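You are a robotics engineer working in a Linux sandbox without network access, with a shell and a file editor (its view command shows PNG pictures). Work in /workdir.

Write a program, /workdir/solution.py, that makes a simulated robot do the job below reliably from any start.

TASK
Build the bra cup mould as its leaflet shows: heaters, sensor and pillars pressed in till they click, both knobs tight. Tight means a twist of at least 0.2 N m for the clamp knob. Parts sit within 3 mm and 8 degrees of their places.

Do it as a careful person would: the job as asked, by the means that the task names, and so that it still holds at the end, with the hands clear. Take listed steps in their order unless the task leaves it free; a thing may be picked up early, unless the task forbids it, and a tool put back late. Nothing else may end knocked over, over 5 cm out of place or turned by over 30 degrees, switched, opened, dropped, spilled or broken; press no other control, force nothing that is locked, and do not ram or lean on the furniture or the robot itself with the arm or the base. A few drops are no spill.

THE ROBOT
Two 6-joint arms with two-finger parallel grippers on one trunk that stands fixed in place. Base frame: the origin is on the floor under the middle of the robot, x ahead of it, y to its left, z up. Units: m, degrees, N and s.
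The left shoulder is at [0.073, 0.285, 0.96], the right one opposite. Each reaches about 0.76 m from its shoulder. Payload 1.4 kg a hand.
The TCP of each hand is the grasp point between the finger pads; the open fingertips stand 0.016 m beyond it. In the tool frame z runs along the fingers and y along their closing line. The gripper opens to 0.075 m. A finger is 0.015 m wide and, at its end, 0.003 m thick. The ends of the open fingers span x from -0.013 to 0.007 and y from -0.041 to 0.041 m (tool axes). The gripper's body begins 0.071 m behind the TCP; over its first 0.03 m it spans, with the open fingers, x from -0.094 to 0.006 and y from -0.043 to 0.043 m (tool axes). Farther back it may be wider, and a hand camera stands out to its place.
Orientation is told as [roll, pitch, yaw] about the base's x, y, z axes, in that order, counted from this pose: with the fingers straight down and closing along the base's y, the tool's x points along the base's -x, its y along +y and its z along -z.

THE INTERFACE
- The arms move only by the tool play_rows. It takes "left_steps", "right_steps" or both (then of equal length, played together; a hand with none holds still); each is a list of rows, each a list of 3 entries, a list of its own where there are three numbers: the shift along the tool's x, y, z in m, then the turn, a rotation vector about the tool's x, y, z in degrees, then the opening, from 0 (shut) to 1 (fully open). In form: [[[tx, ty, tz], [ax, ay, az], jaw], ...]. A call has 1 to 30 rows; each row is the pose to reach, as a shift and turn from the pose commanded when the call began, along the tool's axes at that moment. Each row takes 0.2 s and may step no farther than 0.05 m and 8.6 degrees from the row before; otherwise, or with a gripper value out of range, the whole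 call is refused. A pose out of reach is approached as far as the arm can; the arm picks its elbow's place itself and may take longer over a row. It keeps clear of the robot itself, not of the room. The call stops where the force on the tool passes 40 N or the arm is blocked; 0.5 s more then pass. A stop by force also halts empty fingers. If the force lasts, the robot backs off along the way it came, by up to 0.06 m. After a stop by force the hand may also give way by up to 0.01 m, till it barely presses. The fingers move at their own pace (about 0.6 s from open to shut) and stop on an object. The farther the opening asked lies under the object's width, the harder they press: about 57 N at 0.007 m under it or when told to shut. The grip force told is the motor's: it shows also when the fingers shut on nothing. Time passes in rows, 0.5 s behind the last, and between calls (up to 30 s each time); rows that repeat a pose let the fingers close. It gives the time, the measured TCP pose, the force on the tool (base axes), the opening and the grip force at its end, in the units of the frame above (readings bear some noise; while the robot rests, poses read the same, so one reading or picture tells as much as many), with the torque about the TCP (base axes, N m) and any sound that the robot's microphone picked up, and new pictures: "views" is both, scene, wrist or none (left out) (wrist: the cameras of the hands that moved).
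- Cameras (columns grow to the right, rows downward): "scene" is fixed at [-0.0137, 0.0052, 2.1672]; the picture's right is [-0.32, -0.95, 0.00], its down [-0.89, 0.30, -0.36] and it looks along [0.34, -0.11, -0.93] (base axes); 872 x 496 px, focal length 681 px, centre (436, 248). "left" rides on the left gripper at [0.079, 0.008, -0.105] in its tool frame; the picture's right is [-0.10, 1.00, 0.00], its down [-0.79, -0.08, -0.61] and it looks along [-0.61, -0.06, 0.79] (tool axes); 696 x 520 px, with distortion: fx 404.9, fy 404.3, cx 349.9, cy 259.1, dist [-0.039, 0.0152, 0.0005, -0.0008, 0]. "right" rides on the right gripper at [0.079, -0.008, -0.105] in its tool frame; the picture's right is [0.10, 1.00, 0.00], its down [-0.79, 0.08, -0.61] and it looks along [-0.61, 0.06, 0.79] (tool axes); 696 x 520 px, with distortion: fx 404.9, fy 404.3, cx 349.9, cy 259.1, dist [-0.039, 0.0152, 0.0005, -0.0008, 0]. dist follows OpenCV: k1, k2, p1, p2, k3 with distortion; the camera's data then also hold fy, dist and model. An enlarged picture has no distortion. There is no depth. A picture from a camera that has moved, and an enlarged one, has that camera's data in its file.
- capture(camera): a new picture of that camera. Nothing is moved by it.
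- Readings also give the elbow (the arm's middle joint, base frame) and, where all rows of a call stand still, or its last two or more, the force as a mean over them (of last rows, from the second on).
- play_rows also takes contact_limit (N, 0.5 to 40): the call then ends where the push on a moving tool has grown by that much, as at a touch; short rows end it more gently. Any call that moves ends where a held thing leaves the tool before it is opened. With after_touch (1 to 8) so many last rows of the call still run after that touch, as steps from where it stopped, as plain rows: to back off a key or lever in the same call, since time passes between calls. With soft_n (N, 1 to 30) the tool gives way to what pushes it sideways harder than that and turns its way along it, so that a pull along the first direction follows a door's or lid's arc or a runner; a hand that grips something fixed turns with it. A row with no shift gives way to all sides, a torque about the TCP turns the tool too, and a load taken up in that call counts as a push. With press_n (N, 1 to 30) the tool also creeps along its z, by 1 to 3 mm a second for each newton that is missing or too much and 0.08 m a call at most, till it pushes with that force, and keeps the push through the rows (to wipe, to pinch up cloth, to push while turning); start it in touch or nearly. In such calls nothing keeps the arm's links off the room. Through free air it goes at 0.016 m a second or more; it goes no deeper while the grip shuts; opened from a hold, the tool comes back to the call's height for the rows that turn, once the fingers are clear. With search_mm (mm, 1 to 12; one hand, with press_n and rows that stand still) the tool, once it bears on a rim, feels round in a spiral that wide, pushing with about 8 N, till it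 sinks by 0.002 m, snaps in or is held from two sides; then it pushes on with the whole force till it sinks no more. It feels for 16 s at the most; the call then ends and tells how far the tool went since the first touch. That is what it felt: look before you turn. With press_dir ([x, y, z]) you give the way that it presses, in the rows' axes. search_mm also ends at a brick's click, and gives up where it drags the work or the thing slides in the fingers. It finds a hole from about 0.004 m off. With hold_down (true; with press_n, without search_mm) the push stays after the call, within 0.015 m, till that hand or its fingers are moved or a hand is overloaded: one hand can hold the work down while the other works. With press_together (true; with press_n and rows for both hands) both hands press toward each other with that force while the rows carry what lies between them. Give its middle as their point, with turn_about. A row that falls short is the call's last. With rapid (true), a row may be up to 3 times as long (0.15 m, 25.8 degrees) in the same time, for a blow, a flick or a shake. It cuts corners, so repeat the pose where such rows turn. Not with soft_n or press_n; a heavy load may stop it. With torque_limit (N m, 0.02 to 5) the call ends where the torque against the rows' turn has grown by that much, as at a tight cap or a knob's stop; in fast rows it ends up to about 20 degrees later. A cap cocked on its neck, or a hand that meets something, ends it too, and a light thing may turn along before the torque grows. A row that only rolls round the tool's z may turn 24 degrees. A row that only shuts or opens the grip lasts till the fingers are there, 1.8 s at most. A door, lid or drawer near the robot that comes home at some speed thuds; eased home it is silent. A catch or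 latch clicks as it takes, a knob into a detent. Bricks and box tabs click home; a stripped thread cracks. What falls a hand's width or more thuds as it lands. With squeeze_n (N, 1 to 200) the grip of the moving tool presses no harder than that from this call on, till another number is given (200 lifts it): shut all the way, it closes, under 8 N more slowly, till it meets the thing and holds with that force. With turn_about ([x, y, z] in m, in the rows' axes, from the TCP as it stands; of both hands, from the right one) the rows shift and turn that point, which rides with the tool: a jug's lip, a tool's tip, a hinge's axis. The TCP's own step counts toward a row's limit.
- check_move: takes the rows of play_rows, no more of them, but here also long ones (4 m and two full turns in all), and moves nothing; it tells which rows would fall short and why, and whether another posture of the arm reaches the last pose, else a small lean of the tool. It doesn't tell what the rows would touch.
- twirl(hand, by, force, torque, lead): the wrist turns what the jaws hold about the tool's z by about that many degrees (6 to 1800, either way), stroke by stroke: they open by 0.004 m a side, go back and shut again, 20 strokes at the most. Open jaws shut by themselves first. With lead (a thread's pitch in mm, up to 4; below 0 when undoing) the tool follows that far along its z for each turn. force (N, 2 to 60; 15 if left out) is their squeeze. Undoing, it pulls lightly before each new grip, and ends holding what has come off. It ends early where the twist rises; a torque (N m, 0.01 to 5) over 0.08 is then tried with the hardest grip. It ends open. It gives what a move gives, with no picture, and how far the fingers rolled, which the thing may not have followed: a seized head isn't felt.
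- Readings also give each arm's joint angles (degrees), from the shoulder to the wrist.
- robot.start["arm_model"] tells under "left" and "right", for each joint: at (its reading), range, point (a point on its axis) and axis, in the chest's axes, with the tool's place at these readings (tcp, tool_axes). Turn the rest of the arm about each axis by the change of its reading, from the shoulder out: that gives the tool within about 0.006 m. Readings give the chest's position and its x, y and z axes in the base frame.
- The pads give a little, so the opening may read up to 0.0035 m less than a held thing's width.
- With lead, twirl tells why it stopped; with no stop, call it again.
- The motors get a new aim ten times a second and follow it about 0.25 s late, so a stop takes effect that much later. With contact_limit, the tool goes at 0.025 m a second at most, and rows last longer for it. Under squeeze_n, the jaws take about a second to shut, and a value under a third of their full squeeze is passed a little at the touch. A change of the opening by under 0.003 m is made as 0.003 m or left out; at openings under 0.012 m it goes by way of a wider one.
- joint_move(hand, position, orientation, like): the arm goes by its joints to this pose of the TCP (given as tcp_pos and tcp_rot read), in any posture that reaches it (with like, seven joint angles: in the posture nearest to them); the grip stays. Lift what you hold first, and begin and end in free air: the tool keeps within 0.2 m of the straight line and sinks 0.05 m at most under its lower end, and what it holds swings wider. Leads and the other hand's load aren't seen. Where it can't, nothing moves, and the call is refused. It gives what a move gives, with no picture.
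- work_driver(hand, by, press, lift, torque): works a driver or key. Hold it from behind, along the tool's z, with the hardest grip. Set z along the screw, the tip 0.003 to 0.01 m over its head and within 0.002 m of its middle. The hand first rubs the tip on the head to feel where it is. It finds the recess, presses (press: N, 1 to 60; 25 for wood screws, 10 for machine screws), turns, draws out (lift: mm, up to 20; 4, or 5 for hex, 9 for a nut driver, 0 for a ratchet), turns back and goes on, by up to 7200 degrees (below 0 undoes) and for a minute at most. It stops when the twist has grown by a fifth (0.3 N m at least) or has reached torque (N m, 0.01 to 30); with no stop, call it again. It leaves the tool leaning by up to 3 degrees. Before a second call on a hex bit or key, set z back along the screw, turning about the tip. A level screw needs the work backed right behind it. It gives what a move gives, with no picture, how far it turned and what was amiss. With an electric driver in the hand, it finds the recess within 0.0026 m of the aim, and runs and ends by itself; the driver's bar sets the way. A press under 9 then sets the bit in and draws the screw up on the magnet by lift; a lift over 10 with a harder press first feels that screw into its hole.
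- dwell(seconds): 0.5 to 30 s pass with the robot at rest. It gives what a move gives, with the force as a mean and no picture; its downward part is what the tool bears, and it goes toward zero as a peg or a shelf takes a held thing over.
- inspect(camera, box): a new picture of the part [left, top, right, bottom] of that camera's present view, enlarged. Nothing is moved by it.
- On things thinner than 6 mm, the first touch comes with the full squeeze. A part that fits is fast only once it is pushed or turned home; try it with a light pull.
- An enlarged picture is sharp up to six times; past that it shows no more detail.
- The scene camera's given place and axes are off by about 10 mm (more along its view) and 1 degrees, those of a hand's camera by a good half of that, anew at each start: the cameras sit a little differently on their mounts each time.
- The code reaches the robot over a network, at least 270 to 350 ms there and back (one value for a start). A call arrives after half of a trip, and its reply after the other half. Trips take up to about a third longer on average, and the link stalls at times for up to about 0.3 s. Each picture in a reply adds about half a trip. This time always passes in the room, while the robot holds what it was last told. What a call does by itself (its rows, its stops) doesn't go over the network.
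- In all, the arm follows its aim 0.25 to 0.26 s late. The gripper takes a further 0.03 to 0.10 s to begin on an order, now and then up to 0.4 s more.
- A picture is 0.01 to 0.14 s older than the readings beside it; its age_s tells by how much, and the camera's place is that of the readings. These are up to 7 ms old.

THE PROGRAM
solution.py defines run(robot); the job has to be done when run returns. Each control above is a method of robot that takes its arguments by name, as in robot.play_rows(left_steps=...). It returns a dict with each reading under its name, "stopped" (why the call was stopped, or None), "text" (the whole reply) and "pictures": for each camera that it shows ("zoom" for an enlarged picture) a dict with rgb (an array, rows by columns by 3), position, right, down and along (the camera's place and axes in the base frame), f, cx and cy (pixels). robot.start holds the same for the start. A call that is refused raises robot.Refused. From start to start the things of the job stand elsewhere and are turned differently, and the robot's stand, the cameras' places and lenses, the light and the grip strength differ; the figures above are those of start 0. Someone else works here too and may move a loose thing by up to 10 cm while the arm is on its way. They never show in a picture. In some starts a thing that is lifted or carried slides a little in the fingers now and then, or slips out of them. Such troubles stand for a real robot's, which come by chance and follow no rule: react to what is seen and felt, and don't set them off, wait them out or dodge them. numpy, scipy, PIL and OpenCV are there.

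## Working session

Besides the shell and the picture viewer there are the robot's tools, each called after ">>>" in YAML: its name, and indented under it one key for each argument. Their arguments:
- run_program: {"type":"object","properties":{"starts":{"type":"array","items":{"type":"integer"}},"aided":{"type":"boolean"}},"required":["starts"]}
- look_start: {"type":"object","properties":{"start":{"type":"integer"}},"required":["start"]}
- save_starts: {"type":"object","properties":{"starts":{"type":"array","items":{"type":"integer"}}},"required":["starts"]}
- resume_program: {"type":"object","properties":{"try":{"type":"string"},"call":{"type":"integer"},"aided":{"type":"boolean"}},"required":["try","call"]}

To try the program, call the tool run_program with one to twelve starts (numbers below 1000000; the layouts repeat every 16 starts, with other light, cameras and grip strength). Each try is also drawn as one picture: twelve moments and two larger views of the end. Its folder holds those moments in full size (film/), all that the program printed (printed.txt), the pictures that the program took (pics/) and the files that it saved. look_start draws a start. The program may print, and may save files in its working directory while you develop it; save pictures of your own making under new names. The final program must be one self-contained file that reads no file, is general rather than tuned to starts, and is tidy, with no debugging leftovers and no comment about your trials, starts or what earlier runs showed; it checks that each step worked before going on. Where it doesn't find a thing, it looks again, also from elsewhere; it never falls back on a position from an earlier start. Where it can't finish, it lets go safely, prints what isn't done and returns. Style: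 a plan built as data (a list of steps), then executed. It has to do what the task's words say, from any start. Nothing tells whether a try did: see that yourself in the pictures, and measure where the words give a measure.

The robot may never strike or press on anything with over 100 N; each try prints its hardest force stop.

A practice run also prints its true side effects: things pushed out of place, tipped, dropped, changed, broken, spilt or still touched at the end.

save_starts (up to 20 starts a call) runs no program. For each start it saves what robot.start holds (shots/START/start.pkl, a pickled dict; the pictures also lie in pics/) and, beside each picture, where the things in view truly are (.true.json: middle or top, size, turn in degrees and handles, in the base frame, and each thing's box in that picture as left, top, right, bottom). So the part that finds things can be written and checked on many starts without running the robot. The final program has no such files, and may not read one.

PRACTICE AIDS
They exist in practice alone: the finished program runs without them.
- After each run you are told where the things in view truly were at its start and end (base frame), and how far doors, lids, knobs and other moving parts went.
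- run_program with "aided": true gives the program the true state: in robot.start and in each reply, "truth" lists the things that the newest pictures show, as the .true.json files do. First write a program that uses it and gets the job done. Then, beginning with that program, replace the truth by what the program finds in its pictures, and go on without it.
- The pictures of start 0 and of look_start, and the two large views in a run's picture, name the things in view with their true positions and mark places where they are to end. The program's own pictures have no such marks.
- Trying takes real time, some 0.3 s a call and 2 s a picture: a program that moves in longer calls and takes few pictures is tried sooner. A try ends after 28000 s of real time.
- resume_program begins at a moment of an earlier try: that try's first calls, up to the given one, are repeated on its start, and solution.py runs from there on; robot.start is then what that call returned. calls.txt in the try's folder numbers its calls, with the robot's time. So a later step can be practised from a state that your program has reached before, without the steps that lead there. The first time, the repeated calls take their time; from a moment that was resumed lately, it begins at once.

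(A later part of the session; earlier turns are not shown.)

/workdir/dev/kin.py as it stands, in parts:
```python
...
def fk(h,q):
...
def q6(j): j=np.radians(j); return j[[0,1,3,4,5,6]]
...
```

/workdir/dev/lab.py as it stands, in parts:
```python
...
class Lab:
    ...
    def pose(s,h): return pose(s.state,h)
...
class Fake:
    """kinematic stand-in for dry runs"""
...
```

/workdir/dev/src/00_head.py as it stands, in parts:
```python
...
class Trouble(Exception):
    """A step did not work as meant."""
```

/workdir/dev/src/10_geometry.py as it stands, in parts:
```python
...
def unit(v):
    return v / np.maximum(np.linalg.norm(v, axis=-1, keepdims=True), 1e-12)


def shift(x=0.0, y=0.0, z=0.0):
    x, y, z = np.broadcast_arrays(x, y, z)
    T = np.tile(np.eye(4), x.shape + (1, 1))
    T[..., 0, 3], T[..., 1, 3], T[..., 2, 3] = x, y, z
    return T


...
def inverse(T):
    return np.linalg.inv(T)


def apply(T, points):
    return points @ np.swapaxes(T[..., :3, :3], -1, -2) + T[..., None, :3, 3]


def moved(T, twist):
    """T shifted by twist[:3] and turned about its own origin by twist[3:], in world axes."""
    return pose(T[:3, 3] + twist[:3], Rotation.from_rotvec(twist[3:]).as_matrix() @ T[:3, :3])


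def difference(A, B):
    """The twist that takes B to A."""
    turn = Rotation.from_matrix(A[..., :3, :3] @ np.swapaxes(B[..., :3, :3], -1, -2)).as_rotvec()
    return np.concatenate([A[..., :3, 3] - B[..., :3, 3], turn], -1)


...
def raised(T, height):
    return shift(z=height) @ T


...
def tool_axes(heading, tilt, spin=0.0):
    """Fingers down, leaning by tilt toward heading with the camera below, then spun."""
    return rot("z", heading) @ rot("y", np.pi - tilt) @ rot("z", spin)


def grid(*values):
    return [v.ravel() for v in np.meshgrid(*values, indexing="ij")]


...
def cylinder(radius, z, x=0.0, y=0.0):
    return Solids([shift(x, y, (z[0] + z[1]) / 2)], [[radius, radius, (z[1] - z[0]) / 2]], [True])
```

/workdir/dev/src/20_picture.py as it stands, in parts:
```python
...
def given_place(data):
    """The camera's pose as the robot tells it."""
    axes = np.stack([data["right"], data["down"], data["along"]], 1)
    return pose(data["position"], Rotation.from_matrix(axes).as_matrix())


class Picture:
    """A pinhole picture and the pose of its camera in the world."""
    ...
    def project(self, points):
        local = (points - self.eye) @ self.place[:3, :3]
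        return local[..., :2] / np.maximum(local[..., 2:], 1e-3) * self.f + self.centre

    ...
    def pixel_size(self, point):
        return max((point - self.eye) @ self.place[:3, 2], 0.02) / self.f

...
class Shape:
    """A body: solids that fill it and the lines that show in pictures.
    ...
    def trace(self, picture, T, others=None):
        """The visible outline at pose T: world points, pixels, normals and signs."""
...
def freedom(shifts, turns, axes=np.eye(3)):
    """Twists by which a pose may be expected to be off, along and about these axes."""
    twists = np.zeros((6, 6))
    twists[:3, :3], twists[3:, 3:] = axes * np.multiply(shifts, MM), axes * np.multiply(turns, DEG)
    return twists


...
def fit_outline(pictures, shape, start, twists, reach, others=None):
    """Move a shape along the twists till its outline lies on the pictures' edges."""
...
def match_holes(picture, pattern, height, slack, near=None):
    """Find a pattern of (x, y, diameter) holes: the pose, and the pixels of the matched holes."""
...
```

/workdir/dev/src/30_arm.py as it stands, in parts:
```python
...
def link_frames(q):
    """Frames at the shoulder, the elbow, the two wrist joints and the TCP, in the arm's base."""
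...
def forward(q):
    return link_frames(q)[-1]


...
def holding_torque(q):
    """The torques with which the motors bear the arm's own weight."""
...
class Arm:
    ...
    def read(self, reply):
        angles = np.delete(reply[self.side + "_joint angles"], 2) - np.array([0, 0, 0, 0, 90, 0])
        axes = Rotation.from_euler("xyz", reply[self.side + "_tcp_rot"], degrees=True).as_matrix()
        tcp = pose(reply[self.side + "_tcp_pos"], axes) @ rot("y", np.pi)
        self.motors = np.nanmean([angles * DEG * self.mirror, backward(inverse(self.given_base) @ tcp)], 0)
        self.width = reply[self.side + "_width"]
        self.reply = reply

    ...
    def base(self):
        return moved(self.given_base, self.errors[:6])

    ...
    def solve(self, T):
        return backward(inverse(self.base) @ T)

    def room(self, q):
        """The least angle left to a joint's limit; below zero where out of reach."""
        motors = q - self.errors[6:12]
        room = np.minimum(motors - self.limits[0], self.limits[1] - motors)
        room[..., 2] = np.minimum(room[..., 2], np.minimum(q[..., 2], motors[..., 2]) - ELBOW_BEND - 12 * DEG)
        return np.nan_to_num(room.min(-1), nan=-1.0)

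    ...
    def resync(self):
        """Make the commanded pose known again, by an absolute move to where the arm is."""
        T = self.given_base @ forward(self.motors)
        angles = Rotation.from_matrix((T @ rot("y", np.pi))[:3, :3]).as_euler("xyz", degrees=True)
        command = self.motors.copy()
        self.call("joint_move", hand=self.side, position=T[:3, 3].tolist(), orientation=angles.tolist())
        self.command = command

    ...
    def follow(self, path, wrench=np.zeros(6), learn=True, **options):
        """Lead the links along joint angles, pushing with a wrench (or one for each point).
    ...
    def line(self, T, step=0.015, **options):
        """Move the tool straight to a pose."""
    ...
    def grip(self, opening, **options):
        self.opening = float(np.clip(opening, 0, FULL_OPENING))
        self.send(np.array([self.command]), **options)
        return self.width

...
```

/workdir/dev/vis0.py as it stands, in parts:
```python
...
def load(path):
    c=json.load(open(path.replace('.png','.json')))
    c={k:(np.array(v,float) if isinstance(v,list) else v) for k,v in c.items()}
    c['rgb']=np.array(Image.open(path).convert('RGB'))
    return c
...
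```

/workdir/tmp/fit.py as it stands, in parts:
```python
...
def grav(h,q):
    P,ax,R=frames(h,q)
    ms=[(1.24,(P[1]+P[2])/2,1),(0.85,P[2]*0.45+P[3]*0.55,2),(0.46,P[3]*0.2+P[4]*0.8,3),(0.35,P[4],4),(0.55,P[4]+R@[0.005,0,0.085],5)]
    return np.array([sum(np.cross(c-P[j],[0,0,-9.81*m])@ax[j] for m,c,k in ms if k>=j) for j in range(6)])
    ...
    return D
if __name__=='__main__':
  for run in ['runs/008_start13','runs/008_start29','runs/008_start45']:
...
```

View /workdir/tmp/m.png

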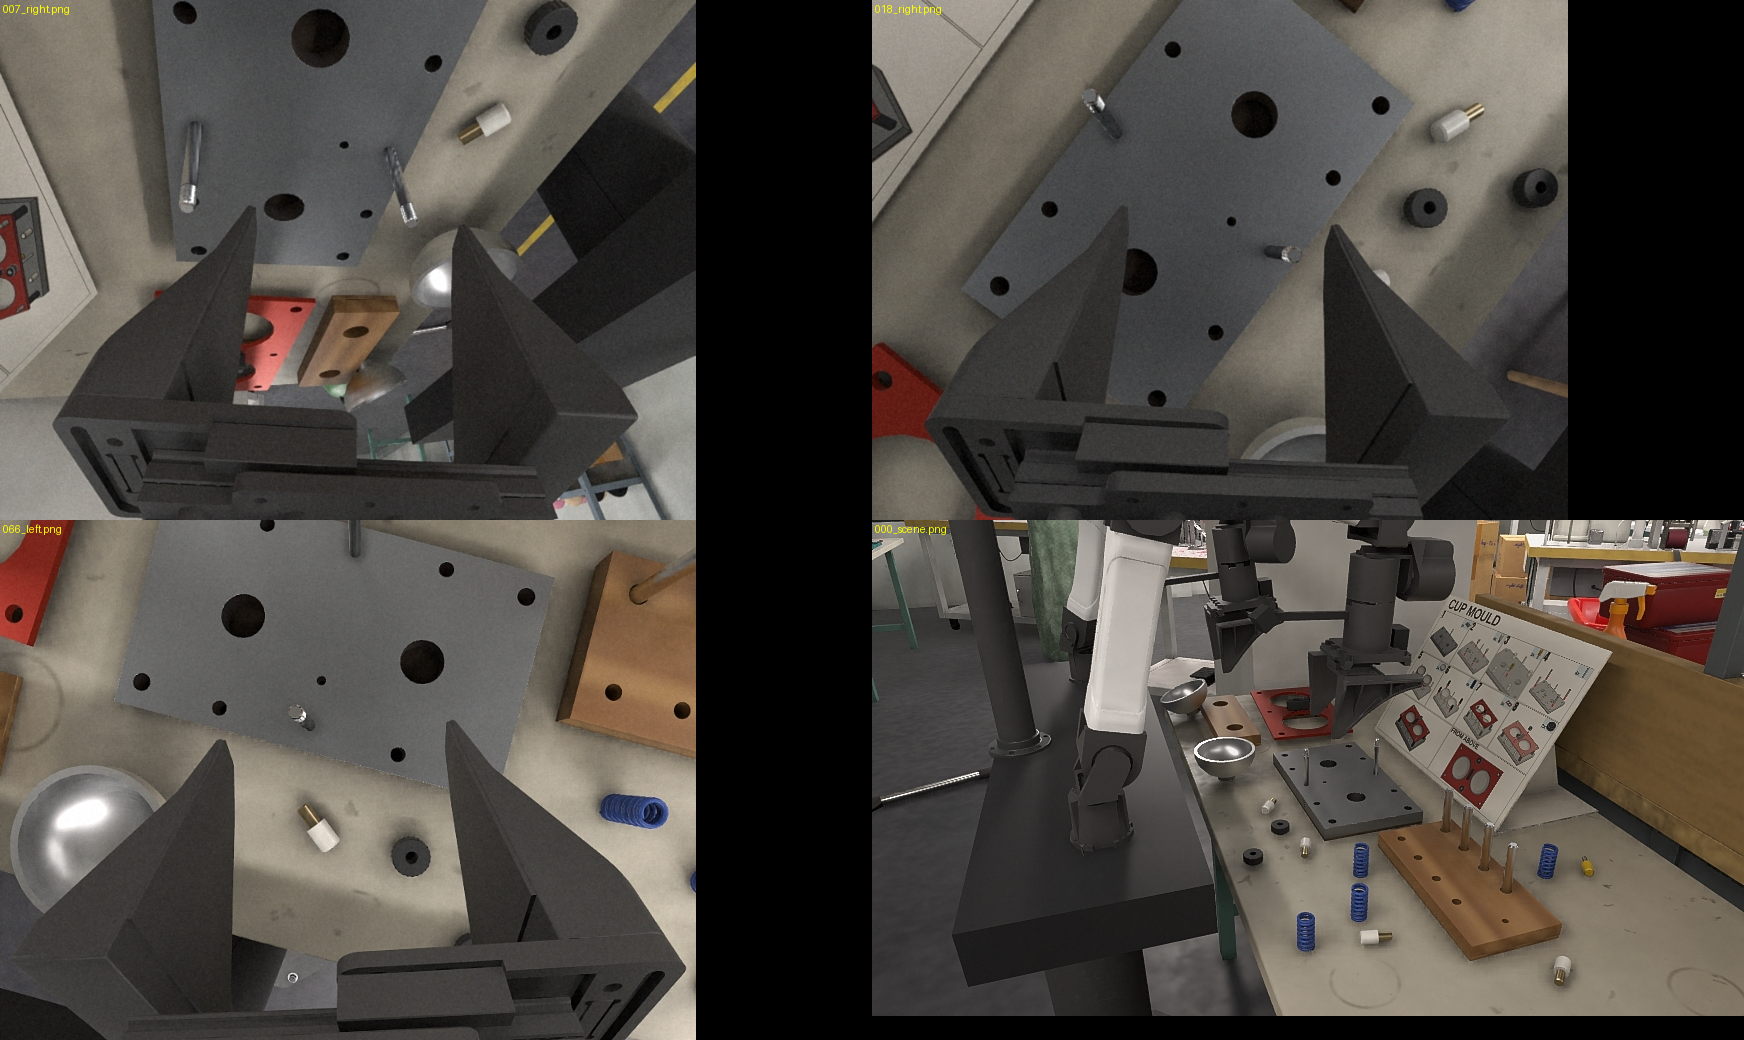

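```bash
cd /workdir
cd dev/src; cat > 40_models.py <<'EOF'
# ------------------------------------------------------------------ the parts

PLATE_TOP = TABLE + 21 * MM
PILLAR_HOLES = [(a * 62 * MM, b * 122 * MM) for a in (1, -1) for b in (1, -1)]
HEATER_HOLES = [(a * 66 * MM, b * 64 * MM) for a in (1, -1) for b in (1, -1)]
DIE_HOLES = [(0.0, -64 * MM), (0.0, 64 * MM)]
SENSOR_HOLE = (-30 * MM, 0.0)
STUDS = [(62 * MM, 0.0), (-62 * MM, 0.0)]
STUD_HEIGHT = 67 * MM
PLATE_HOLES = np.array([(*p, 12 * MM) for p in PILLAR_HOLES] + [(*p, 10 * MM) for p in HEATER_HOLES]
                       + [(*p, 30 * MM) for p in DIE_HOLES] + [(*SENSOR_HOLE, 6 * MM)])


def rectangle(x, y, z):
    corners = [(x, y, z), (-x, y, z), (-x, -y, z), (x, -y, z)]
    return list(zip(corners, corners[1:] + corners[:1]))


PLATE = Shape(sum((cylinder(4 * MM, (0, STUD_HEIGHT), *p) for p in STUDS), box((-0.08, 0.08), (-0.138, 0.138), (-0.021, 0))),
              rings=[(x, y, 0, d / 2, 1) for x, y, d in PLATE_HOLES], lines=rectangle(0.08, 0.138, 0))
ROOM = box((0.1, 1.2), (-1.5, 1.0), (0.6, TABLE)) + box((-0.2, 0.19), (-0.6, 0.6), (0.6, 0.9))
EOF
cat > 50_motion.py <<'EOF'
# ------------------------------------------------------------------ moving clear of things


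def hand_solids(opening):
    """Fingers and gripper body in the tool frame."""
    solids = box((-0.094, 0.006), (-0.043, 0.043), (-0.101, -0.071))
    levels = np.array([16, 8, 0, -10, -22, -36, -52, -71]) * MM
    for high, low in zip(levels, levels[1:]):
        back = np.interp(-low, [-0.016, 0.0, 0.06], [-0.008, -0.018, -0.094])
        thick = np.interp(-low, [-0.016, 0.0, 0.06], [0.003, 0.006, 0.02])
        for sense in (-1, 1):
            solids += box((back, 0.007), sorted([sense * opening / 2, sense * (opening / 2 + thick)]), (low, high))
    return solids


def skin(solids, spacing=9 * MM):
    """Points that cover the surface of some solids."""
    points = []
    for T, half, is_round in zip(solids.poses, solids.halves, solids.rounds):
        local = np.stack(grid(*[np.linspace(-1, 1, int(2 * h / spacing) + 2) for h in half]), 1)
        local = local[np.abs(local).max(1) > 0.999]
        if is_round:
            local[:, :2] = unit(local[:, :2]) * np.abs(local[:, :2]).max(1, keepdims=True)
        points.append(apply(T, local * half))
    return np.concatenate(points)


def hand_balls(arm, opening):
    """Balls (x, y, z, radius) in the tool frame that cover the hand and its camera."""
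    points = skin(hand_solids(opening), 12 * MM)
    camera = (arm.given_mount @ shift(z=-0.012))[:3, 3]
    rod = np.linspace(camera, [-0.02, 0, -0.135], 8)
    motor = np.linspace([-HAND_OFFSET, 0, -0.11], [-HAND_OFFSET, 0, -HAND_LENGTH], 4)
    return np.r_[np.c_[points, np.zeros(len(points))], [[*camera, 0.019]],
                 np.c_[rod, np.full(8, 0.009)], np.c_[motor, np.full(4, 0.036)]]


def clearance(arm, q, solids, balls):
    """The least gap between the arm with these balls on its tool and the solids, for each q."""
    _, elbow, pitch, yaw, tcp = (arm.base @ T for T in link_frames(q))
    links = np.stack([yaw[:, :3, 3]] + [pitch[:, :3, 3] * (1 - k) + elbow[:, :3, 3] * k for k in (0, 0.2, 0.4, 0.6)], 1)
    points = np.concatenate([apply(tcp, balls[:, :3]), links], 1)
    radii = np.r_[balls[:, 3], np.full(links.shape[1], 0.04)]
    gaps = np.empty(points.shape[:2])
    for group, far in ((radii < 0.01, 0.035), (radii >= 0.01, 0.07)):
        gaps[:, group] = solids.distance(points[:, group], far) - radii[group]
    return gaps.min(1)


def joint_path(corners, stride=0.03):
    """Joint angles through some corners, in even steps that ease off at both ends."""
    weights = np.array([0.55, 0.55, 0.4, 0.3, 0.3, 0.25])
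    lengths = np.r_[0, np.cumsum(np.linalg.norm(np.diff(corners, axis=0) * weights, axis=1) + 1e-9)]
    count = int(lengths[-1] / stride) + 2
    even = np.arange(1, count + 1) / count
    along = lengths[-1] * (even - np.sin(2 * np.pi * even) / (2 * np.pi) * min(1.0, 6 / count))
    return np.stack([np.interp(along, lengths, column) for column in np.transpose(corners)], 1)


def route(arm, start, goal, solids, balls):
    """A joint path that keeps clear, going over things by lifting at the shoulder."""
    lifts = np.array([0, 5, 11, 20, 34]) * DEG
    ends = np.minimum(clearance(arm, np.array([start, goal]), solids, balls) - 2 * MM, 0.02)
    best, best_gap = None, -np.inf
    for up, down in sorted(itertools.product(lifts, lifts), key=sum):
        corners = np.array([start, start, goal, goal])
        corners[1:3, 1] -= [up, down]
        path = joint_path(corners, 0.012)
        away = np.linalg.norm(forward(path)[:, None, :3, 3] - forward(corners[::3])[:, :3, 3], axis=2)
        wanted = np.minimum((ends + 0.2 * away).min(1), 0.022)
        gap = (clearance(arm, path, solids, balls) - wanted).min()
        if gap > best_gap:
            best, best_gap = joint_path(corners), gap
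        if gap >= 0:
            break
    return best if best_gap > -0.01 else None


def viewpoints(arm, target, distance, solids, balls, slant=(0, 45), gap=0.02, ahead=12 * DEG):
    """Joint angles from which the camera sees a point a little above the fingertips."""
    heading, lean, spin = grid(np.arange(-180, 180, 20) * DEG, np.linspace(*slant, 5) * DEG, np.arange(-180, 180, 20) * DEG)
    cameras = shift(*target) @ tool_axes(heading, lean, spin) @ shift(z=-distance) @ rot("x", -ahead)
    q = arm.solve(cameras @ inverse(arm.mount))
    q = q[arm.room(q) > 6 * DEG]
    return q[clearance(arm, q, solids, balls) > gap]
EOF
cat > 70_bench.py <<'EOF'
# ------------------------------------------------------------------ the bench


class Bench:
    """What is known of the work table, and the arms that work on it."""

    def __init__(self, robot):
        self.arms = {side: Arm(robot, side) for side in ("right", "left")}
        self.plate = None
        self.fixtures = box((0.25, 1.2), (-1.0, 0.7), (TABLE, 0.85))
        self.things = []

    def obstacles(self, without=()):
        solids = ROOM + self.fixtures
        for thing in self.things:
            if thing not in without:
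                solids += thing.solids
        return solids

    def balls(self, arm):
        return hand_balls(arm, arm.width)

    def travel(self, arm, goal):
        path = route(arm, arm.joints, goal, self.obstacles(), self.balls(arm))
        if path is None:
            raise Trouble(f"the {arm.side} arm finds no free way")
        arm.follow(path)

    def rest(self, arm):
        self.travel(arm, np.array([-25 * arm.sign, -5, 85, 88, 0, 0]) * DEG * [1, 1, 1, 0.95, 1, 1])

    def look(self, arm, box=None):
        picture = arm.look(box)
        picture.screen = hand_solids(arm.width).at(arm.tool)
        return picture

    def see_plate(self, picture, slack):
        """The plate's pose as this picture shows it, or None."""
        T, matched = match_holes(picture, PLATE_HOLES, PLATE_TOP, slack, self.plate)
        if len(matched) < 5:
            return None
        points = np.c_[PLATE_HOLES[list(matched), :2], np.zeros(len(matched))]
        pixels, twists = np.array(list(matched.values())), freedom([30] * 3, [5] * 3)
        amounts = least_squares(lambda a: np.r_[(picture.project(apply(moved(T, twists @ a), points)) - pixels).ravel(), a],
                                np.zeros(6), loss="soft_l1").x
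        fit = fit_outline([picture], PLATE, moved(T, twists @ amounts), freedom([5] * 3, [1.5] * 3), 3 * MM)
        return fit.pose if fit.support > 0.6 else None

    def find_plate(self, arm):
        for x, y in ((0.52, -0.07), (0.45, -0.2), (0.62, -0.1), (0.45, 0.05)):
            q = viewpoints(arm, (x, y, PLATE_TOP), 0.4, self.obstacles(), self.balls(arm), (20, 45))
            if len(q):
                self.travel(arm, q[np.abs(q - arm.joints).sum(1).argmin()])
                picture = self.look(arm)
                T = self.see_plate(picture, 0.2)
                if T is not None:
                    self.plate = shift(*T[:2, 3], PLATE_TOP) @ rot("z", np.arctan2(T[1, 0], T[0, 0]))
                    arm.calibrate(self.plate @ inverse(T) @ picture.place)
                    return
        raise Trouble("the plate is not in sight")

    def calibrate(self, arm, count, distances):
        """Look at the plate from postures that differ much, and fit the arm's errors."""
        for attempt in range(2 * count):
            if len(arm.views) >= count:
                return
            distance = distances[min(len(arm.views), len(distances) - 1)]
            q = viewpoints(arm, self.plate[:3, 3], distance, self.obstacles(), self.balls(arm), (0, 50))
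            if not len(q):
                q = viewpoints(arm, self.plate[:3, 3], distance + 0.08, self.obstacles(), self.balls(arm), (20, 60))
            taken = np.array([joints for joints, _ in arm.views] + [arm.joints])
            novelty = np.linalg.norm((q[:, None] - taken) * [2, 1, 1, 1, 1, 0.5], axis=2).min(1)
            self.travel(arm, q[novelty.argmax() if arm.views else novelty.argmin()])
            picture = self.look(arm)
            T = self.see_plate(picture, 0.2 if len(arm.views) < 3 else 0.06)
            if T is not None:
                print(arm.side, attempt, (difference(T, self.plate) / np.repeat([MM, DEG], 3)).round(2))
                arm.calibrate(self.plate @ inverse(T) @ picture.place)
        raise Trouble(f"the {arm.side} camera does not make out the plate")
EOF
cd ..; cat > build.py <<'EOF'
import sys,glob
parts=[open(f).read().strip('\n') for f in sorted(glob.glob('/workdir/dev/src/*.py'))]
text='\n\n\n'.join(parts)+'\n'
open('/workdir/dev/core.py','w').write(text)
if len(sys.argv)>1: text+='\n\n'+open('/workdir/dev/devtail.py').read()+'\n\n'+open(sys.argv[1]).read()
open('/workdir/solution.py','w').write(text)
print(len(text.splitlines()),'lines')
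EOF
cat > devtail.py <<'EOF'
# ---- development aids (never in the final program)
import pickle, os, time, sys, traceback
np.set_printoptions(precision=2, suppress=True, linewidth=200)
def watchdog(seconds):
    import threading, signal
    def bark():
        time.sleep(seconds); print('WATCHDOG', flush=True); os.kill(os.getpid(), signal.SIGINT); time.sleep(10); os._exit(3)
    threading.Thread(target=bark, daemon=True).start()
class Tap:
    """counts and logs calls"""
    def __init__(s, robot, n=0):
        s.robot, s.n, s.start, s.Refused = robot, n, robot.start, robot.Refused
        s.truth = robot.start.get('truth'); s.f = open('log.txt', 'a'); s.t0=time.time()
    def __getattr__(s, name):
        def call(**k):
            r = getattr(s.robot, name)(**k); s.n += 1
            if r.get('truth'): s.truth = r['truth']
            h = k.get('hand') or ('left' if 'left_steps' in k else 'right')
            if 'time' in r:
                extra = {a: b for a, b in r.items() if not a.startswith(('left', 'right', 'chest')) and a not in ('text', 'time', 'pictures', 'truth', 'stopped')}
                s.f.write(f"   #{s.n} t{r['time']} {name} {h[0]} n{len(k.get(h+'_steps',[]))} p{r[h+'_tcp_pos']} F{r[h+'_wrist_force']} w{r[h+'_width']} g{r[h+'_grasp_force']} {r['stopped'] or ''} {extra or ''}\n")
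            else: s.f.write(f"   #{s.n} {name} {k}\n")
            s.f.flush()
            return r
        return call
def log(*a):
    with open('log.txt', 'a') as f: print(*a, file=f)
def mm(twist): return (np.asarray(twist) / np.repeat([MM, DEG], 3)).round(1)
class _P(pickle.Pickler):
    def persistent_id(s, o):
        if isinstance(o, Tap): return 'robot'
        if isinstance(o, type) and globals().get(o.__name__) is o and o.__module__==__name__: return 'g:' + o.__name__
        if type(o).__name__ == 'Kind': return 'g:' + next(k for k, v in globals().items() if v is o)
def dump(obj, name):
    with open(name, 'wb') as f: _P(f).dump(obj)
def undump(name, robot=None):
    class U(pickle.Unpickler):
        def persistent_load(s, i): return robot if i == 'robot' else globals()[i[2:]]
    return U(open(name, 'rb')).load()
def checkpoint(bench, tap):
    dump(bench, f'cp{tap.n}.pkl'); log('CHECKPOINT', tap.n)
def keep(picture, name):
    dump(picture, name + '.pic')
def overlay(picture, items, name, scale=1, crop=None):
    im = cv2.resize(picture.rgb, None, fx=scale, fy=scale, interpolation=cv2.INTER_CUBIC); allp=[]
    for shape, T in items:
        px = shape.trace(picture, T)[1]; allp.append(px)
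        for u in px: cv2.circle(im, tuple(int(v) for v in ((u + 0.5) * scale - 0.5) * 8), 4, (0, 255, 0), -1, cv2.LINE_AA, 3)
    if crop:
        c=np.concatenate(allp); c=((c.min(0)+c.max(0))/2*scale).astype(int); a=np.maximum(c-crop,0); im=im[a[1]:a[1]+2*crop,a[0]:a[0]+2*crop]
    cv2.imwrite(name, im[..., ::-1])
EOF
cat > exp1.py <<'EOF'
def run(robot):
    watchdog(900)
    tap = Tap(robot); B = Bench(tap); R, L = B.arms['right'], B.arms['left']
    for a in (R, L): a.resync()
    for a in (L, R): B.rest(a)
    B.find_plate(R); print('plate', B.plate[:3, 3] * 1000, np.arctan2(B.plate[1, 0], B.plate[0, 0]) / DEG)
    B.fixtures += box((0.17, 0.5), (-0.25, 0.25), (-0.02, 0.22)).at(B.plate)
    for a in (R, L):
        B.calibrate(a, 10, [0.36, 0.33, 0.3, 0.28, 0.26])
        print(a.side, mm(a.errors[:6]), a.errors[6:12] / DEG, mm(a.errors[12:]))
        B.rest(a)
    checkpoint(B, tap); print('checkpoint', tap.n)
EOF
cat > dry.py <<'EOF'
"""dry run of solution.py on a kinematic fake robot with blank pictures"""
import sys,os,pickle; sys.path[:0]=['/workdir','/workdir/dev']
import lab,solution
class F(lab.Fake):
    def capture(s,camera): return {'pictures':{camera:s.start['pictures'][camera]}}
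os.chdir('/workdir/tmp'); f=F(int(sys.argv[1])); solution.run(f); print('dry ok, calls',f.n)
EOF
cd ..; python3 dev/build.py dev/exp1.py; cat > tmp/t.py <<'EOF'
import sys; sys.path[:0]=['/workdir','/workdir/dev','/workdir/tmp']
from solution import *
import lab,fit,kin,glob,vis0
f=lab.Fake(13); B=Bench(f)
for h,a in B.arms.items():
    print(mm(difference(a.tool,pose(*kin.pose(f.start,h)))), holding_torque(a.motors)*a.mirror, -fit.grav(h,kin.q6(f.start[h+'_joint angles'])), a.given_mount[:3,3]*1000)
    q=np.array([-25 * a.sign, -5, 85, 88, 0, 0]) * DEG * [1, 1, 1, 0.95, 1, 1]; print((a.base@forward(q))[:3,[2,3]].T)
t=time.time(); q=viewpoints(B.arms['right'],(0.52,-0.07,PLATE_TOP),0.4,B.obstacles(),B.balls(a),(20,45)); print(len(q),len(B.balls(a)),time.time()-t)
for p in sorted(glob.glob('runs/008_start45/pics/*right.png'))[1:14]:
    d=vis0.load(p); pic=Picture.of(d,given_place(d)); t=time.time(); T=B.see_plate(pic,0.2); print(None if T is None else mm(difference(T,shift(.435,-.08,.761))),round(time.time()-t,2))
EOF
python3 tmp/t.py; timeout 100 python3 dev/dry.py 13 2>&1 | tail -5
```

```text
856 lines
[-0.3 -0.  -1.5 -0.   0.4  0. ] [ 0.   -4.03 -4.51  0.01 -0.01  0.  ] [-0.   -4.03 -4.51  0.01 -0.01  0.  ] [  79.27   -7.94 -105.06]
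[[ 0.26 -0.12 -0.96]
 [ 0.29 -0.41  1.08]]
[-0.2  0.2 -3.2  0.4  0.4 -0. ] [-0.   -6.92 -4.48  0.04 -0.02 -0.  ] [-0.   -6.92 -4.48  0.04 -0.02 -0.  ] [  79.37    8.25 -104.22]
[[ 0.26  0.12 -0.96]
 [ 0.29  0.41  1.08]]
201 833 0.022061586380004883
[ 9.3 14.5  0.7  1.7 -4.4 -0.3] 0.05
[20.4 16.   3.1  2.5 -3.8 -0.4] 0.06
[17.4 13.1 -0.4  2.  -4.1 -0.5] 0.05
[10.6 16.3  5.8  2.3 -4.6 -0.3] 0.06
[ 8.8 17.5  1.4  2.6 -4.4 -0.3] 0.06
[19.8  9.3 19.6  1.2 -4.5 -0.8] 0.06
[-0.2 20.5 -4.2  4.2 -3.4 -0.1] 0.06
[-0.8 19.1 -2.4  4.3 -3.3  0. ] 0.06
[15.5 12.8 -0.4  2.2 -4.  -0.7] 0.06
[14.4 17.5 -1.1  2.7 -3.7 -0.4] 0.06
[22.   9.1  4.   2.2 -4.1 -0.7] 0.06
[19.3 17.9 10.7  2.9 -4.  -0.5] 0.06
[12.4 12.9  0.2  1.7 -4.3 -0.6] 0.06
    B.find_plate(R); print('plate', B.plate[:3, 3] * 1000, np.arctan2(B.plate[1, 0], B.plate[0, 0]) / DEG)
    ~~~~~~~~~~~~^^^
  File "/workdir/solution.py", line 770, in find_plate
    raise Trouble("the plate is not in sight")
solution.Trouble: the plate is not in sight
```

```bash
cd /workdir; cat > tmp/t2.py <<'EOF'
import sys; sys.path[:0]=['/workdir/dev']
from lab import *
for run in ['runs/008_start13','runs/008_start29','runs/008_start45']:
  log=pickle.load(open(run+'/log.pkl','rb'))
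  for h in ('right','left'):
    D=[]
    for n,k,r in log:
        if 'cmd' in r and r['cmd'][0]==h:
            p,R=fk(h,q6(r[h+'_joint angles'])); p2,R2=pose(r,h); D.append(np.r_[R.T@(p2-p)*1000,(p2-p)*1000,np.degrees(Ro.from_matrix(R.T@R2).as_rotvec())])
    print(h,np.mean(D,0).round(2),np.std(D,0).round(2))
s=pickle.load(open('shots/13/start.pkl','rb'))
for h in ('left','right'): print(s['arm_model'][h])
EOF
python3 tmp/t2.py
```

```text
right [-0.03 -0.02  0.    0.04  0.06  0.02 -0.01 -0.01 -0.01] [0.23 0.25 0.24 0.22 0.23 0.25 0.06 0.05 0.05]
left [-0.05  0.07  0.03  0.06 -0.05 -0.   -0.01 -0.   -0.  ] [0.25 0.28 0.24 0.29 0.19 0.27 0.05 0.05 0.04]
right [-0.06 -0.02  0.02  0.01  0.05 -0.   -0.   -0.01  0.01] [0.24 0.22 0.21 0.21 0.24 0.23 0.05 0.05 0.05]
left [-0.01  0.05  0.01  0.12  0.06 -0.   -0.01 -0.01 -0.01] [0.2  0.22 0.29 0.16 0.18 0.33 0.05 0.05 0.05]
right [-0.11 -0.   -0.01  0.07  0.06 -0.    0.   -0.   -0.  ] [0.23 0.25 0.24 0.24 0.23 0.25 0.05 0.04 0.05]
left [-0.05  0.08  0.13  0.1  -0.01 -0.11 -0.    0.01 -0.01] [0.28 0.2  0.2  0.27 0.17 0.24 0.05 0.06 0.05]
{'at': [45.31, 19.43, 0.0, 85.97, 75.34, 90.45, 45.14], 'range': [[-148.0, 173.0], [-88.0, 118.0], [0.0, 0.0], [2.0, 175.0], [-88.0, 88.0], [2.0, 178.0], [-118.0, 118.0]], 'point': [[0.06, 0.3, -0.0409], [0.074, 0.2858, 0.0], [0.074, 0.2858, 0.0], [0.1358, 0.2233, 0.249], [0.3132, 0.0441, 0.2418], [0.3403, 0.0167, 0.1673], [0.3124, 0.0453, 0.1325]], 'axis': [[0.0, 0.0, -1.0], [0.7109, 0.7033, 0.0], [0.0, 0.0, 0.0], [0.7109, 0.7033, 0.0], [0.7109, 0.7033, 0.0], [0.7033, -0.7108, -0.0129], [0.0035, -0.0147, 0.9999]], 'slides': [False, False, False, False, False, False, False], 'tcp': [0.2679, 0.0474, 0.0016], 'tool_axes': [[-1.0, 0.003, 0.0035], [0.0031, 0.9999, 0.0147], [-0.0035, 0.0147, -0.9999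]]}
{'at': [2.93, -3.82, 0.0, 105.92, 77.03, 89.42, 2.83], 'range': [[-148.0, 173.0], [-88.0, 118.0], [0.0, 0.0], [2.0, 175.0], [-88.0, 88.0], [2.0, 178.0], [-118.0, 118.0]], 'point': [[0.06, -0.3, -0.0409], [0.08, -0.299, 0.0], [0.08, -0.299, 0.0], [0.0624, -0.2999, 0.2634], [0.3142, -0.287, 0.2707], [0.3548, -0.2849, 0.1973], [0.3159, -0.2865, 0.1614]], 'axis': [[0.0, 0.0, 1.0], [-0.0512, 0.9987, 0.0], [0.0, 0.0, 0.0], [-0.0512, 0.9987, 0.0], [-0.0512, 0.9987, 0.0], [-0.9986, -0.0512, -0.0152], [0.0147, 0.0108, -0.9998]], 'slides': [False, False, False, False, False, False, False], 'tcp': [0.2738, -0.2852, 0.0298], 'tool_axes': [[-0.9999, -0.0018, -0.0147], [-0.0019, 0.9999, 0.0108], [0.0147, 0.0108, -0.9998]]}
```

>>> run_program:
  starts: [13]
  aided: true

```text
start 13: the program ran to its end; ended at 191 s after 70 calls; force stops 0; side effects: none; picture: runs/011_start13/film.png
truly, at the start (base frame, m): die spring middle [0.342, -0.397, 0.763], turned -179.0 degrees; die spring middle [0.613, -0.398, 0.763], turned 108.0 degrees; die spring middle [0.263, -0.427, 0.763], turned -54.0 degrees; die spring middle [0.378, -0.316, 0.763], turned 125.0 degrees; cup die middle [0.254, 0.343, 0.771], turned 87.0 degrees; cup die middle [0.267, 0.024, 0.768], turned -114.0 degrees; clamp frame middle [0.474, 0.259, 0.766], turned -94.0 degrees; guide pillar middle [0.524, -0.282, 0.787], turned -90.0 degrees; guide pillar middle [0.524, -0.332, 0.787], turned -90.0 degrees; guide pillar middle [0.524, -0.382, 0.787], turned -90.0 degrees; guide pillar middle [0.525, -0.432, 0.787], turned -90.0 degrees; heater cartridge middle [0.343, -0.444, 0.748], turned -104.0 degrees; heater cartridge middle [0.309, -0.107, 0.748], turned -39.0 degrees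; heater cartridge middle [0.51, -0.56, 0.748], turned 134.0 degrees; heater cartridge middle [0.324, -0.243, 0.748], turned 158.0 degrees; heat sensor middle [0.676, -0.402, 0.746], turned -30.0 degrees
truly, at the end (base frame, m): die spring middle [0.342, -0.397, 0.763], turned -179.0 degrees; die spring middle [0.613, -0.398, 0.763], turned 108.0 degrees; die spring middle [0.378, -0.316, 0.763], turned 125.0 degrees; cup die middle [0.254, 0.343, 0.771], turned 87.0 degrees; cup die middle [0.267, 0.024, 0.768], turned -114.0 degrees; clamp frame middle [0.474, 0.259, 0.766], turned -94.0 degrees; guide pillar middle [0.524, -0.282, 0.787], turned -90.0 degrees; guide pillar middle [0.524, -0.332, 0.787], turned -90.0 degrees; guide pillar middle [0.524, -0.382, 0.787], turned -90.0 degrees; guide pillar middle [0.525, -0.432, 0.787], turned -90.0 degrees; heater cartridge middle [0.343, -0.444, 0.748], turned -104.0 degrees; heater cartridge middle [0.309, -0.107, 0.748], turned -39.0 degrees; heater cartridge middle [0.51, -0.56, 0.748], turned 134.0 degrees; heater cartridge middle [0.324, -0.243, 0.748], turned 158.0 degrees; heat sensor middle [0.676, -0.402, 0.746], turned -30.0 degrees; clamp knob middle [0.306, -0.178, 0.747], turned -132.0 degrees
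plate [454.72 -80.35 761.  ] -0.6852182968146272
right 0 [-13.13  10.39   9.64   1.83   0.19  -0.53]
right 1 [-0.43 -1.57 -3.03 -0.01 -0.28 -0.15]
right 2 [-1.07  2.38  0.51 -0.28 -0.11  0.29]
right 3 [0.58 0.53 0.69 0.08 0.06 0.03]
right 4 [ 0.83  1.11 -0.62  0.11 -0.19 -0.02]
right 5 [-0.94  0.6   0.35 -0.01 -0.14  0.24]
right 6 [ 0.49  0.16  0.01  0.03 -0.24  0.01]
right 7 [-0.01 -1.1  -0.44 -0.12  0.01 -0.13]
right 8 [ 0.04  0.47  0.11  0.04 -0.15  0.21]
right [31.9  5.7 -8.8  0.  -1.2 -0.1] [-0.48  0.22 -0.36  5.3  -0.54 -0.42] [ 0.2  2.7 -2.1  0.5 -0.  -0.1]
left 0 [-21.36  -5.15  -1.08  -1.43   5.47   0.67]
left 1 [-4.02 10.64 -4.36  2.09  1.23  0.33]
left 2 [-0.5   5.6   0.95  0.3   0.04 -0.06]
left 3 [ 0.22  0.2  -0.1   0.26 -0.14  0.04]
left 4 [-1.72 -1.21 -2.45 -0.02 -0.07 -0.22]
left 5 [-0.8  -2.02  1.42 -0.   -0.13 -0.18]
left 6 [ 0.18  0.59 -0.02  0.06 -0.02  0.02]
left 7 [-0.85 -0.87  0.64 -0.14  0.09 -0.05]
left 8 [-0.9  -0.02 -0.57  0.11  0.09 -0.17]
left 9 [ 1.75 -1.27  0.72 -0.03 -0.03 -0.07]
left [ 1.8  5.2 -0.7  0.1 -0.7 -0.2] [-0.81 -0.2  -0.09 -4.09 -2.25 -0.04] [ 4.6  1.4 -2.4 -0.2  0.1 -0. ]
checkpoint 70
```

```bash
cd /workdir; cat > dev/exp2.py <<'EOF'
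def zoom_at(B, a, P, size):
    pic = Picture(np.zeros((520, 696, 3), np.uint8), 404.9, (349.4, 258.6), a.tool @ a.mount)
    u = pic.project(np.array(P)); h = np.clip(size / pic.pixel_size(np.array(P)) / 2, 44, 259); w = h * 696 / 520
    u = np.clip(u, [w, h], [696 - w, 520 - h])
    return B.look(a, [u[0] - w, u[1] - h, u[0] + w, u[1] + h])
def run(robot):
    watchdog(900)
    tap = Tap(robot, 70); B = undump('/workdir/runs/011_start13/cp70.pkl', tap); R, L = B.arms['right'], B.arms['left']
    o = np.array([0.02, 0, 0])
    B.fixtures = box((0.17, 0.5), (-0.25, 0.25), (-0.02, 0.22)).at(B.plate) + PLATE.solids.at(B.plate) + box((0.2, 0.7), (-0.7, 0.6), (TABLE, 0.81)) + box((0.52, 0.57), (-0.46, -0.26), (TABLE, 0.835))
    jobs = [(R, 'heater', [0.343, -0.444, 0.748], .06), (R, 'knob', [0.306, -0.178, 0.747], .06), (R, 'spring', [0.378, -0.316, 0.763], .08), (R, 'pillar', [0.524, -0.332, 0.795], .11),
            (R, 'rack', [0.49, -0.38, 0.765], .3), (R, 'sensor', [0.676, -0.402, 0.746], .06), (R, 'stud', [0.373, -0.08, 0.8], .09),
            (L, 'die', [0.267, 0.024, 0.768], .15), (L, 'dieb', [0.254, 0.343, 0.771], .15), (L, 'frame', [0.474, 0.259, 0.766], .3), (L, 'dierack', [0.32, 0.26, 0.76], .3)]
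    for a, name, P, size in jobs:
        if a is L and name == 'die': B.rest(R)
        P = np.array(P) + o; taken = []
        for slant in ((0, 15), (40, 50), (60, 72)):
            q = np.concatenate([viewpoints(a, P, d, B.obstacles(), B.balls(a), slant, 0.01) for d in ((0.22,) if size < .2 else (0.3,))])
            if not len(q): q = viewpoints(a, P, 0.32, B.obstacles(), B.balls(a), slant, 0.01)
            if not len(q): log('no view', name, slant); continue
            cam = (a.base @ forward(q) @ a.mount)[:, :3, 3]
            cost = np.abs(q - a.joints).sum(1) * 0.02 - (np.linalg.norm(cam[:, None] - np.array(taken), axis=2).min(1) if taken else 0)
            try: B.travel(a, q[cost.argmin()])
            except Trouble as t: log(name, t); continue
            taken.append(cam[cost.argmin()])
            keep(zoom_at(B, a, P, size * 1.2), f'{name}{slant[0]}')
    B.rest(L)
    for k, spin in enumerate((0, 90)):
        T = shift(0.36, -0.1, 1.0) @ tool_axes(0, 0, -spin * DEG)
        B.travel(R, R.solve(T))
        for i in range(6):
            log('settle', mm(difference(R.tool, T)), R.lags / DEG); R.line(T)
        P = apply(T, np.array([[-0.03, 0, -0.03]]))[0]
        if k == 0:
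            q = viewpoints(L, P, 0.3, B.obstacles(), B.balls(L), (80, 95)); cam = (L.base @ forward(q) @ L.mount)[:, :3, 3]
            B.travel(L, q[np.linalg.norm(cam - (P + [0, 0.3, 0]), axis=1).argmin()])
        for w in (0.075, 0.0):
            R.grip(w); keep(zoom_at(B, L, P, 0.2), f'hand{k}_{int(w*1000)}'); dump((R.tool, R.width), f'hand{k}_{int(w*1000)}.pkl')
            if k == 0: keep(B.look(R), f'own{int(w*1000)}')
        R.grip(0.075)
    B.rest(L)
    for P in ((0.45, -0.2, 0.88), (0.35, -0.4, 0.88)):
        T = shift(*P) @ tool_axes(0.3, 10 * DEG); B.travel(R, R.solve(raised(T, 0.05))); log('hover', mm(difference(R.tool, raised(T, 0.05))))
        for h in (30, 18, 10, 5, 2, 0, -5, -20):
            R.line(raised(T, h * MM)); log('down', h, mm(difference(R.tool, raised(T, h * MM))))
    B.rest(R)
EOF
python3 dev/build.py dev/exp2.py; python3 -c "import solution"
```

```text
890 lines
```

>>> resume_program:
  try: "011_start13"
  call: 70
  aided: true

```text
start 13: the program ran to its end; ended at 519 s after 140 calls; force stops 0; side effects: none; picture: runs/012_start13/film.png
truly, at the start (base frame, m): die spring middle [0.342, -0.397, 0.763], turned -179.0 degrees; die spring middle [0.613, -0.398, 0.763], turned 108.0 degrees; die spring middle [0.263, -0.427, 0.763], turned -54.0 degrees; die spring middle [0.378, -0.316, 0.763], turned 125.0 degrees; cup die middle [0.254, 0.343, 0.771], turned 87.0 degrees; cup die middle [0.267, 0.024, 0.768], turned -114.0 degrees; clamp frame middle [0.474, 0.259, 0.766], turned -94.0 degrees; guide pillar middle [0.524, -0.282, 0.787], turned -90.0 degrees; guide pillar middle [0.524, -0.332, 0.787], turned -90.0 degrees; guide pillar middle [0.524, -0.382, 0.787], turned -90.0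 degrees; guide pillar middle [0.525, -0.432, 0.787], turned -90.0 degrees; heater cartridge middle [0.343, -0.444, 0.748], turned -104.0 degrees; heater cartridge middle [0.309, -0.107, 0.748], turned -39.0 degrees; heater cartridge middle [0.51, -0.56, 0.748], turned 134.0 degrees; heater cartridge middle [0.324, -0.243, 0.748], turned 158.0 degrees; heat sensor middle [0.676, -0.402, 0.746], turned -30.0 degrees
truly, at the end (base frame, m): die spring middle [0.342, -0.397, 0.763], turned -179.0 degrees; die spring middle [0.613, -0.398, 0.763], turned 108.0 degrees; die spring middle [0.378, -0.316, 0.763], turned 125.0 degrees; cup die middle [0.254, 0.343, 0.771], turned 87.0 degrees; cup die middle [0.267, 0.024, 0.768], turned -114.0 degrees; clamp frame middle [0.474, 0.259, 0.766], turned -94.0 degrees; guide pillar middle [0.524, -0.282, 0.787], turned -90.0 degrees; guide pillar middle [0.524, -0.332, 0.787], turned -90.0 degrees; guide pillar middle [0.524, -0.382, 0.787], turned -90.0 degrees; guide pillar middle [0.525, -0.432, 0.787], turned -90.0 degrees; heater cartridge middle [0.343, -0.444, 0.748], turned -104.0 degrees; heater cartridge middle [0.309, -0.107, 0.748], turned -39.0 degrees; heater cartridge middle [0.51, -0.56, 0.748], turned 134.0 degrees; heater cartridge middle [0.324, -0.243, 0.748], turned 158.0 degrees; heat sensor middle [0.676, -0.402, 0.746], turned -30.0 degrees; clamp knob middle [0.306, -0.178, 0.747], turned -132.0 degrees
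```

```bash
cd /workdir; grep -v '^   #' runs/012_start13/log.txt | sed 's/ \[\[.*//' | grep -v '^ \['; ls runs/012_start13/*.pic | xargs -n1 basename | tr '\n' ' '; cat > dev/pic.py <<'EOF'
import sys; sys.path[:0]=['/workdir']
from solution import *
def sheet(items,cols,out='/workdir/tmp/m.png',scale=1.0):
    ims=[]
    for name,im in items:
        im=np.ascontiguousarray(cv2.resize(im,None,fx=scale,fy=scale,interpolation=cv2.INTER_AREA)); cv2.putText(im,name,(3,14),0,0.45,(255,255,0),1); ims.append(im)
    H=max(i.shape[0] for i in ims); W=max(i.shape[1] for i in ims); M=np.zeros((H*((len(ims)+cols-1)//cols),W*cols,3),np.uint8)
    for k,i in enumerate(ims): M[k//cols*H:k//cols*H+i.shape[0],k%cols*W:k%cols*W+i.shape[1]]=i
    cv2.imwrite(out,M[...,::-1])
if __name__=='__main__':
    sheet([(f.split('/')[-1],undump(f).rgb) for f in sys.argv[3:]],int(sys.argv[1]),scale=float(sys.argv[2]))
EOF
cd runs/012_start13; python3 ../../dev/pic.py 3 0.8 {heater,sensor,knob,spring}*.pic; cp ../../tmp/m.png ../../tmp/m0.png;  python3 ../../dev/pic.py 3 0.8 {pillar,stud,die,dieb}[046]*.pic; cp ../../tmp/m.png ../../tmp/m1.png; python3 ../../dev/pic.py 3 0.8 hand*.pic own*.pic frame*.pic
```

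```text
no view dieb (60, 72)
settle [ 2.4 -3.1 -1.   0.4  0.7 -1.4]
settle [-0.2  0.9 -2.6 -0.7 -0.1  1. ]
settle [-1.1  1.2  3.1  0.2 -0.8  0.6]
settle [-0.1 -0.5  1.  -0.  -0.5  0.1]
settle [-0.1  0.5 -3.9 -0.2  0.5  0.1]
settle [ 0.1 -0.7  1.8 -0.3  0.4 -0.3]
settle [-1.4  3.3 -1.7  0.1  0.3 -0.1]
settle [-1.2 -3.5  1.8 -0.  -0.2  0.2]
settle [-1.7 -2.1 -0.1  0.1  0.1  0.2]
settle [-0.3  2.2 -1.7 -0.3 -0.  -0. ]
settle [-0.3  0.3 -2.7 -0.6  0.3  0.2]
settle [ 1.7 -2.2 -0.4 -0.  -0.  -0.1]
hover [ 2.   0.5  1.9  0.1 -0.3  0.4]
down 30 [ 1.  -0.1 -1.1 -0.  -0.1 -0.1]
down 18 [ 0.4 -0.4 -0.4 -0.  -0.2 -0.1]
down 10 [ 0.  -1.5  1.   0.   0.1 -0.4]
down 5 [ 0.2  1.1 -0.1 -0.   0.3  0.1]
down 2 [-2.4  0.5 -4.5 -0.1  0.4  0.1]
down 0 [-1.3 -1.5 -0.2 -0.1  0.3 -0.2]
down -5 [-0.3 -1.5  0.3  0.2 -0.2 -0.3]
down -20 [-1.3  3.3  1.3 -0.3  0.   0.6]
hover [ 3.8 -1.1  3.  -0.4 -1.1 -0.3]
down 30 [-1.9  0.4 -1.9  0.3  0.9  0.2]
down 18 [ 0.1 -0.1  0.2  0.3  0.4  0.1]
down 10 [-0.5  0.4 -1.   0.  -0.1  0. ]
down 5 [ 0.7  0.1  1.  -0.  -0.4  0. ]
down 2 [ 0.1 -0.2  0.   0.2  0.1 -0.2]
down 0 [-0.6 -0.1 -1.3 -0.2  0.1 -0. ]
down -5 [ 0.3 -0.2  0.5 -0.3 -0.2  0.1]
down -20 [ 0.5 -0.9  0.1  0.1  0.2 -0.1]
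die0.pic die40.pic die60.pic dieb0.pic dieb40.pic dierack0.pic dierack40.pic dierack60.pic frame0.pic frame40.pic frame60.pic hand0_0.pic hand0_75.pic hand1_0.pic hand1_75.pic heater0.pic heater40.pic heater60.pic knob0.pic knob40.pic knob60.pic own0.pic own75.pic pillar0.pic pillar40.pic pillar60.pic rack0.pic rack40.pic rack60.pic sensor0.pic sensor40.pic sensor60.pic spring0.pic spring40.pic spring60.pic stud0.pic stud40.pic stud60.pic 
```

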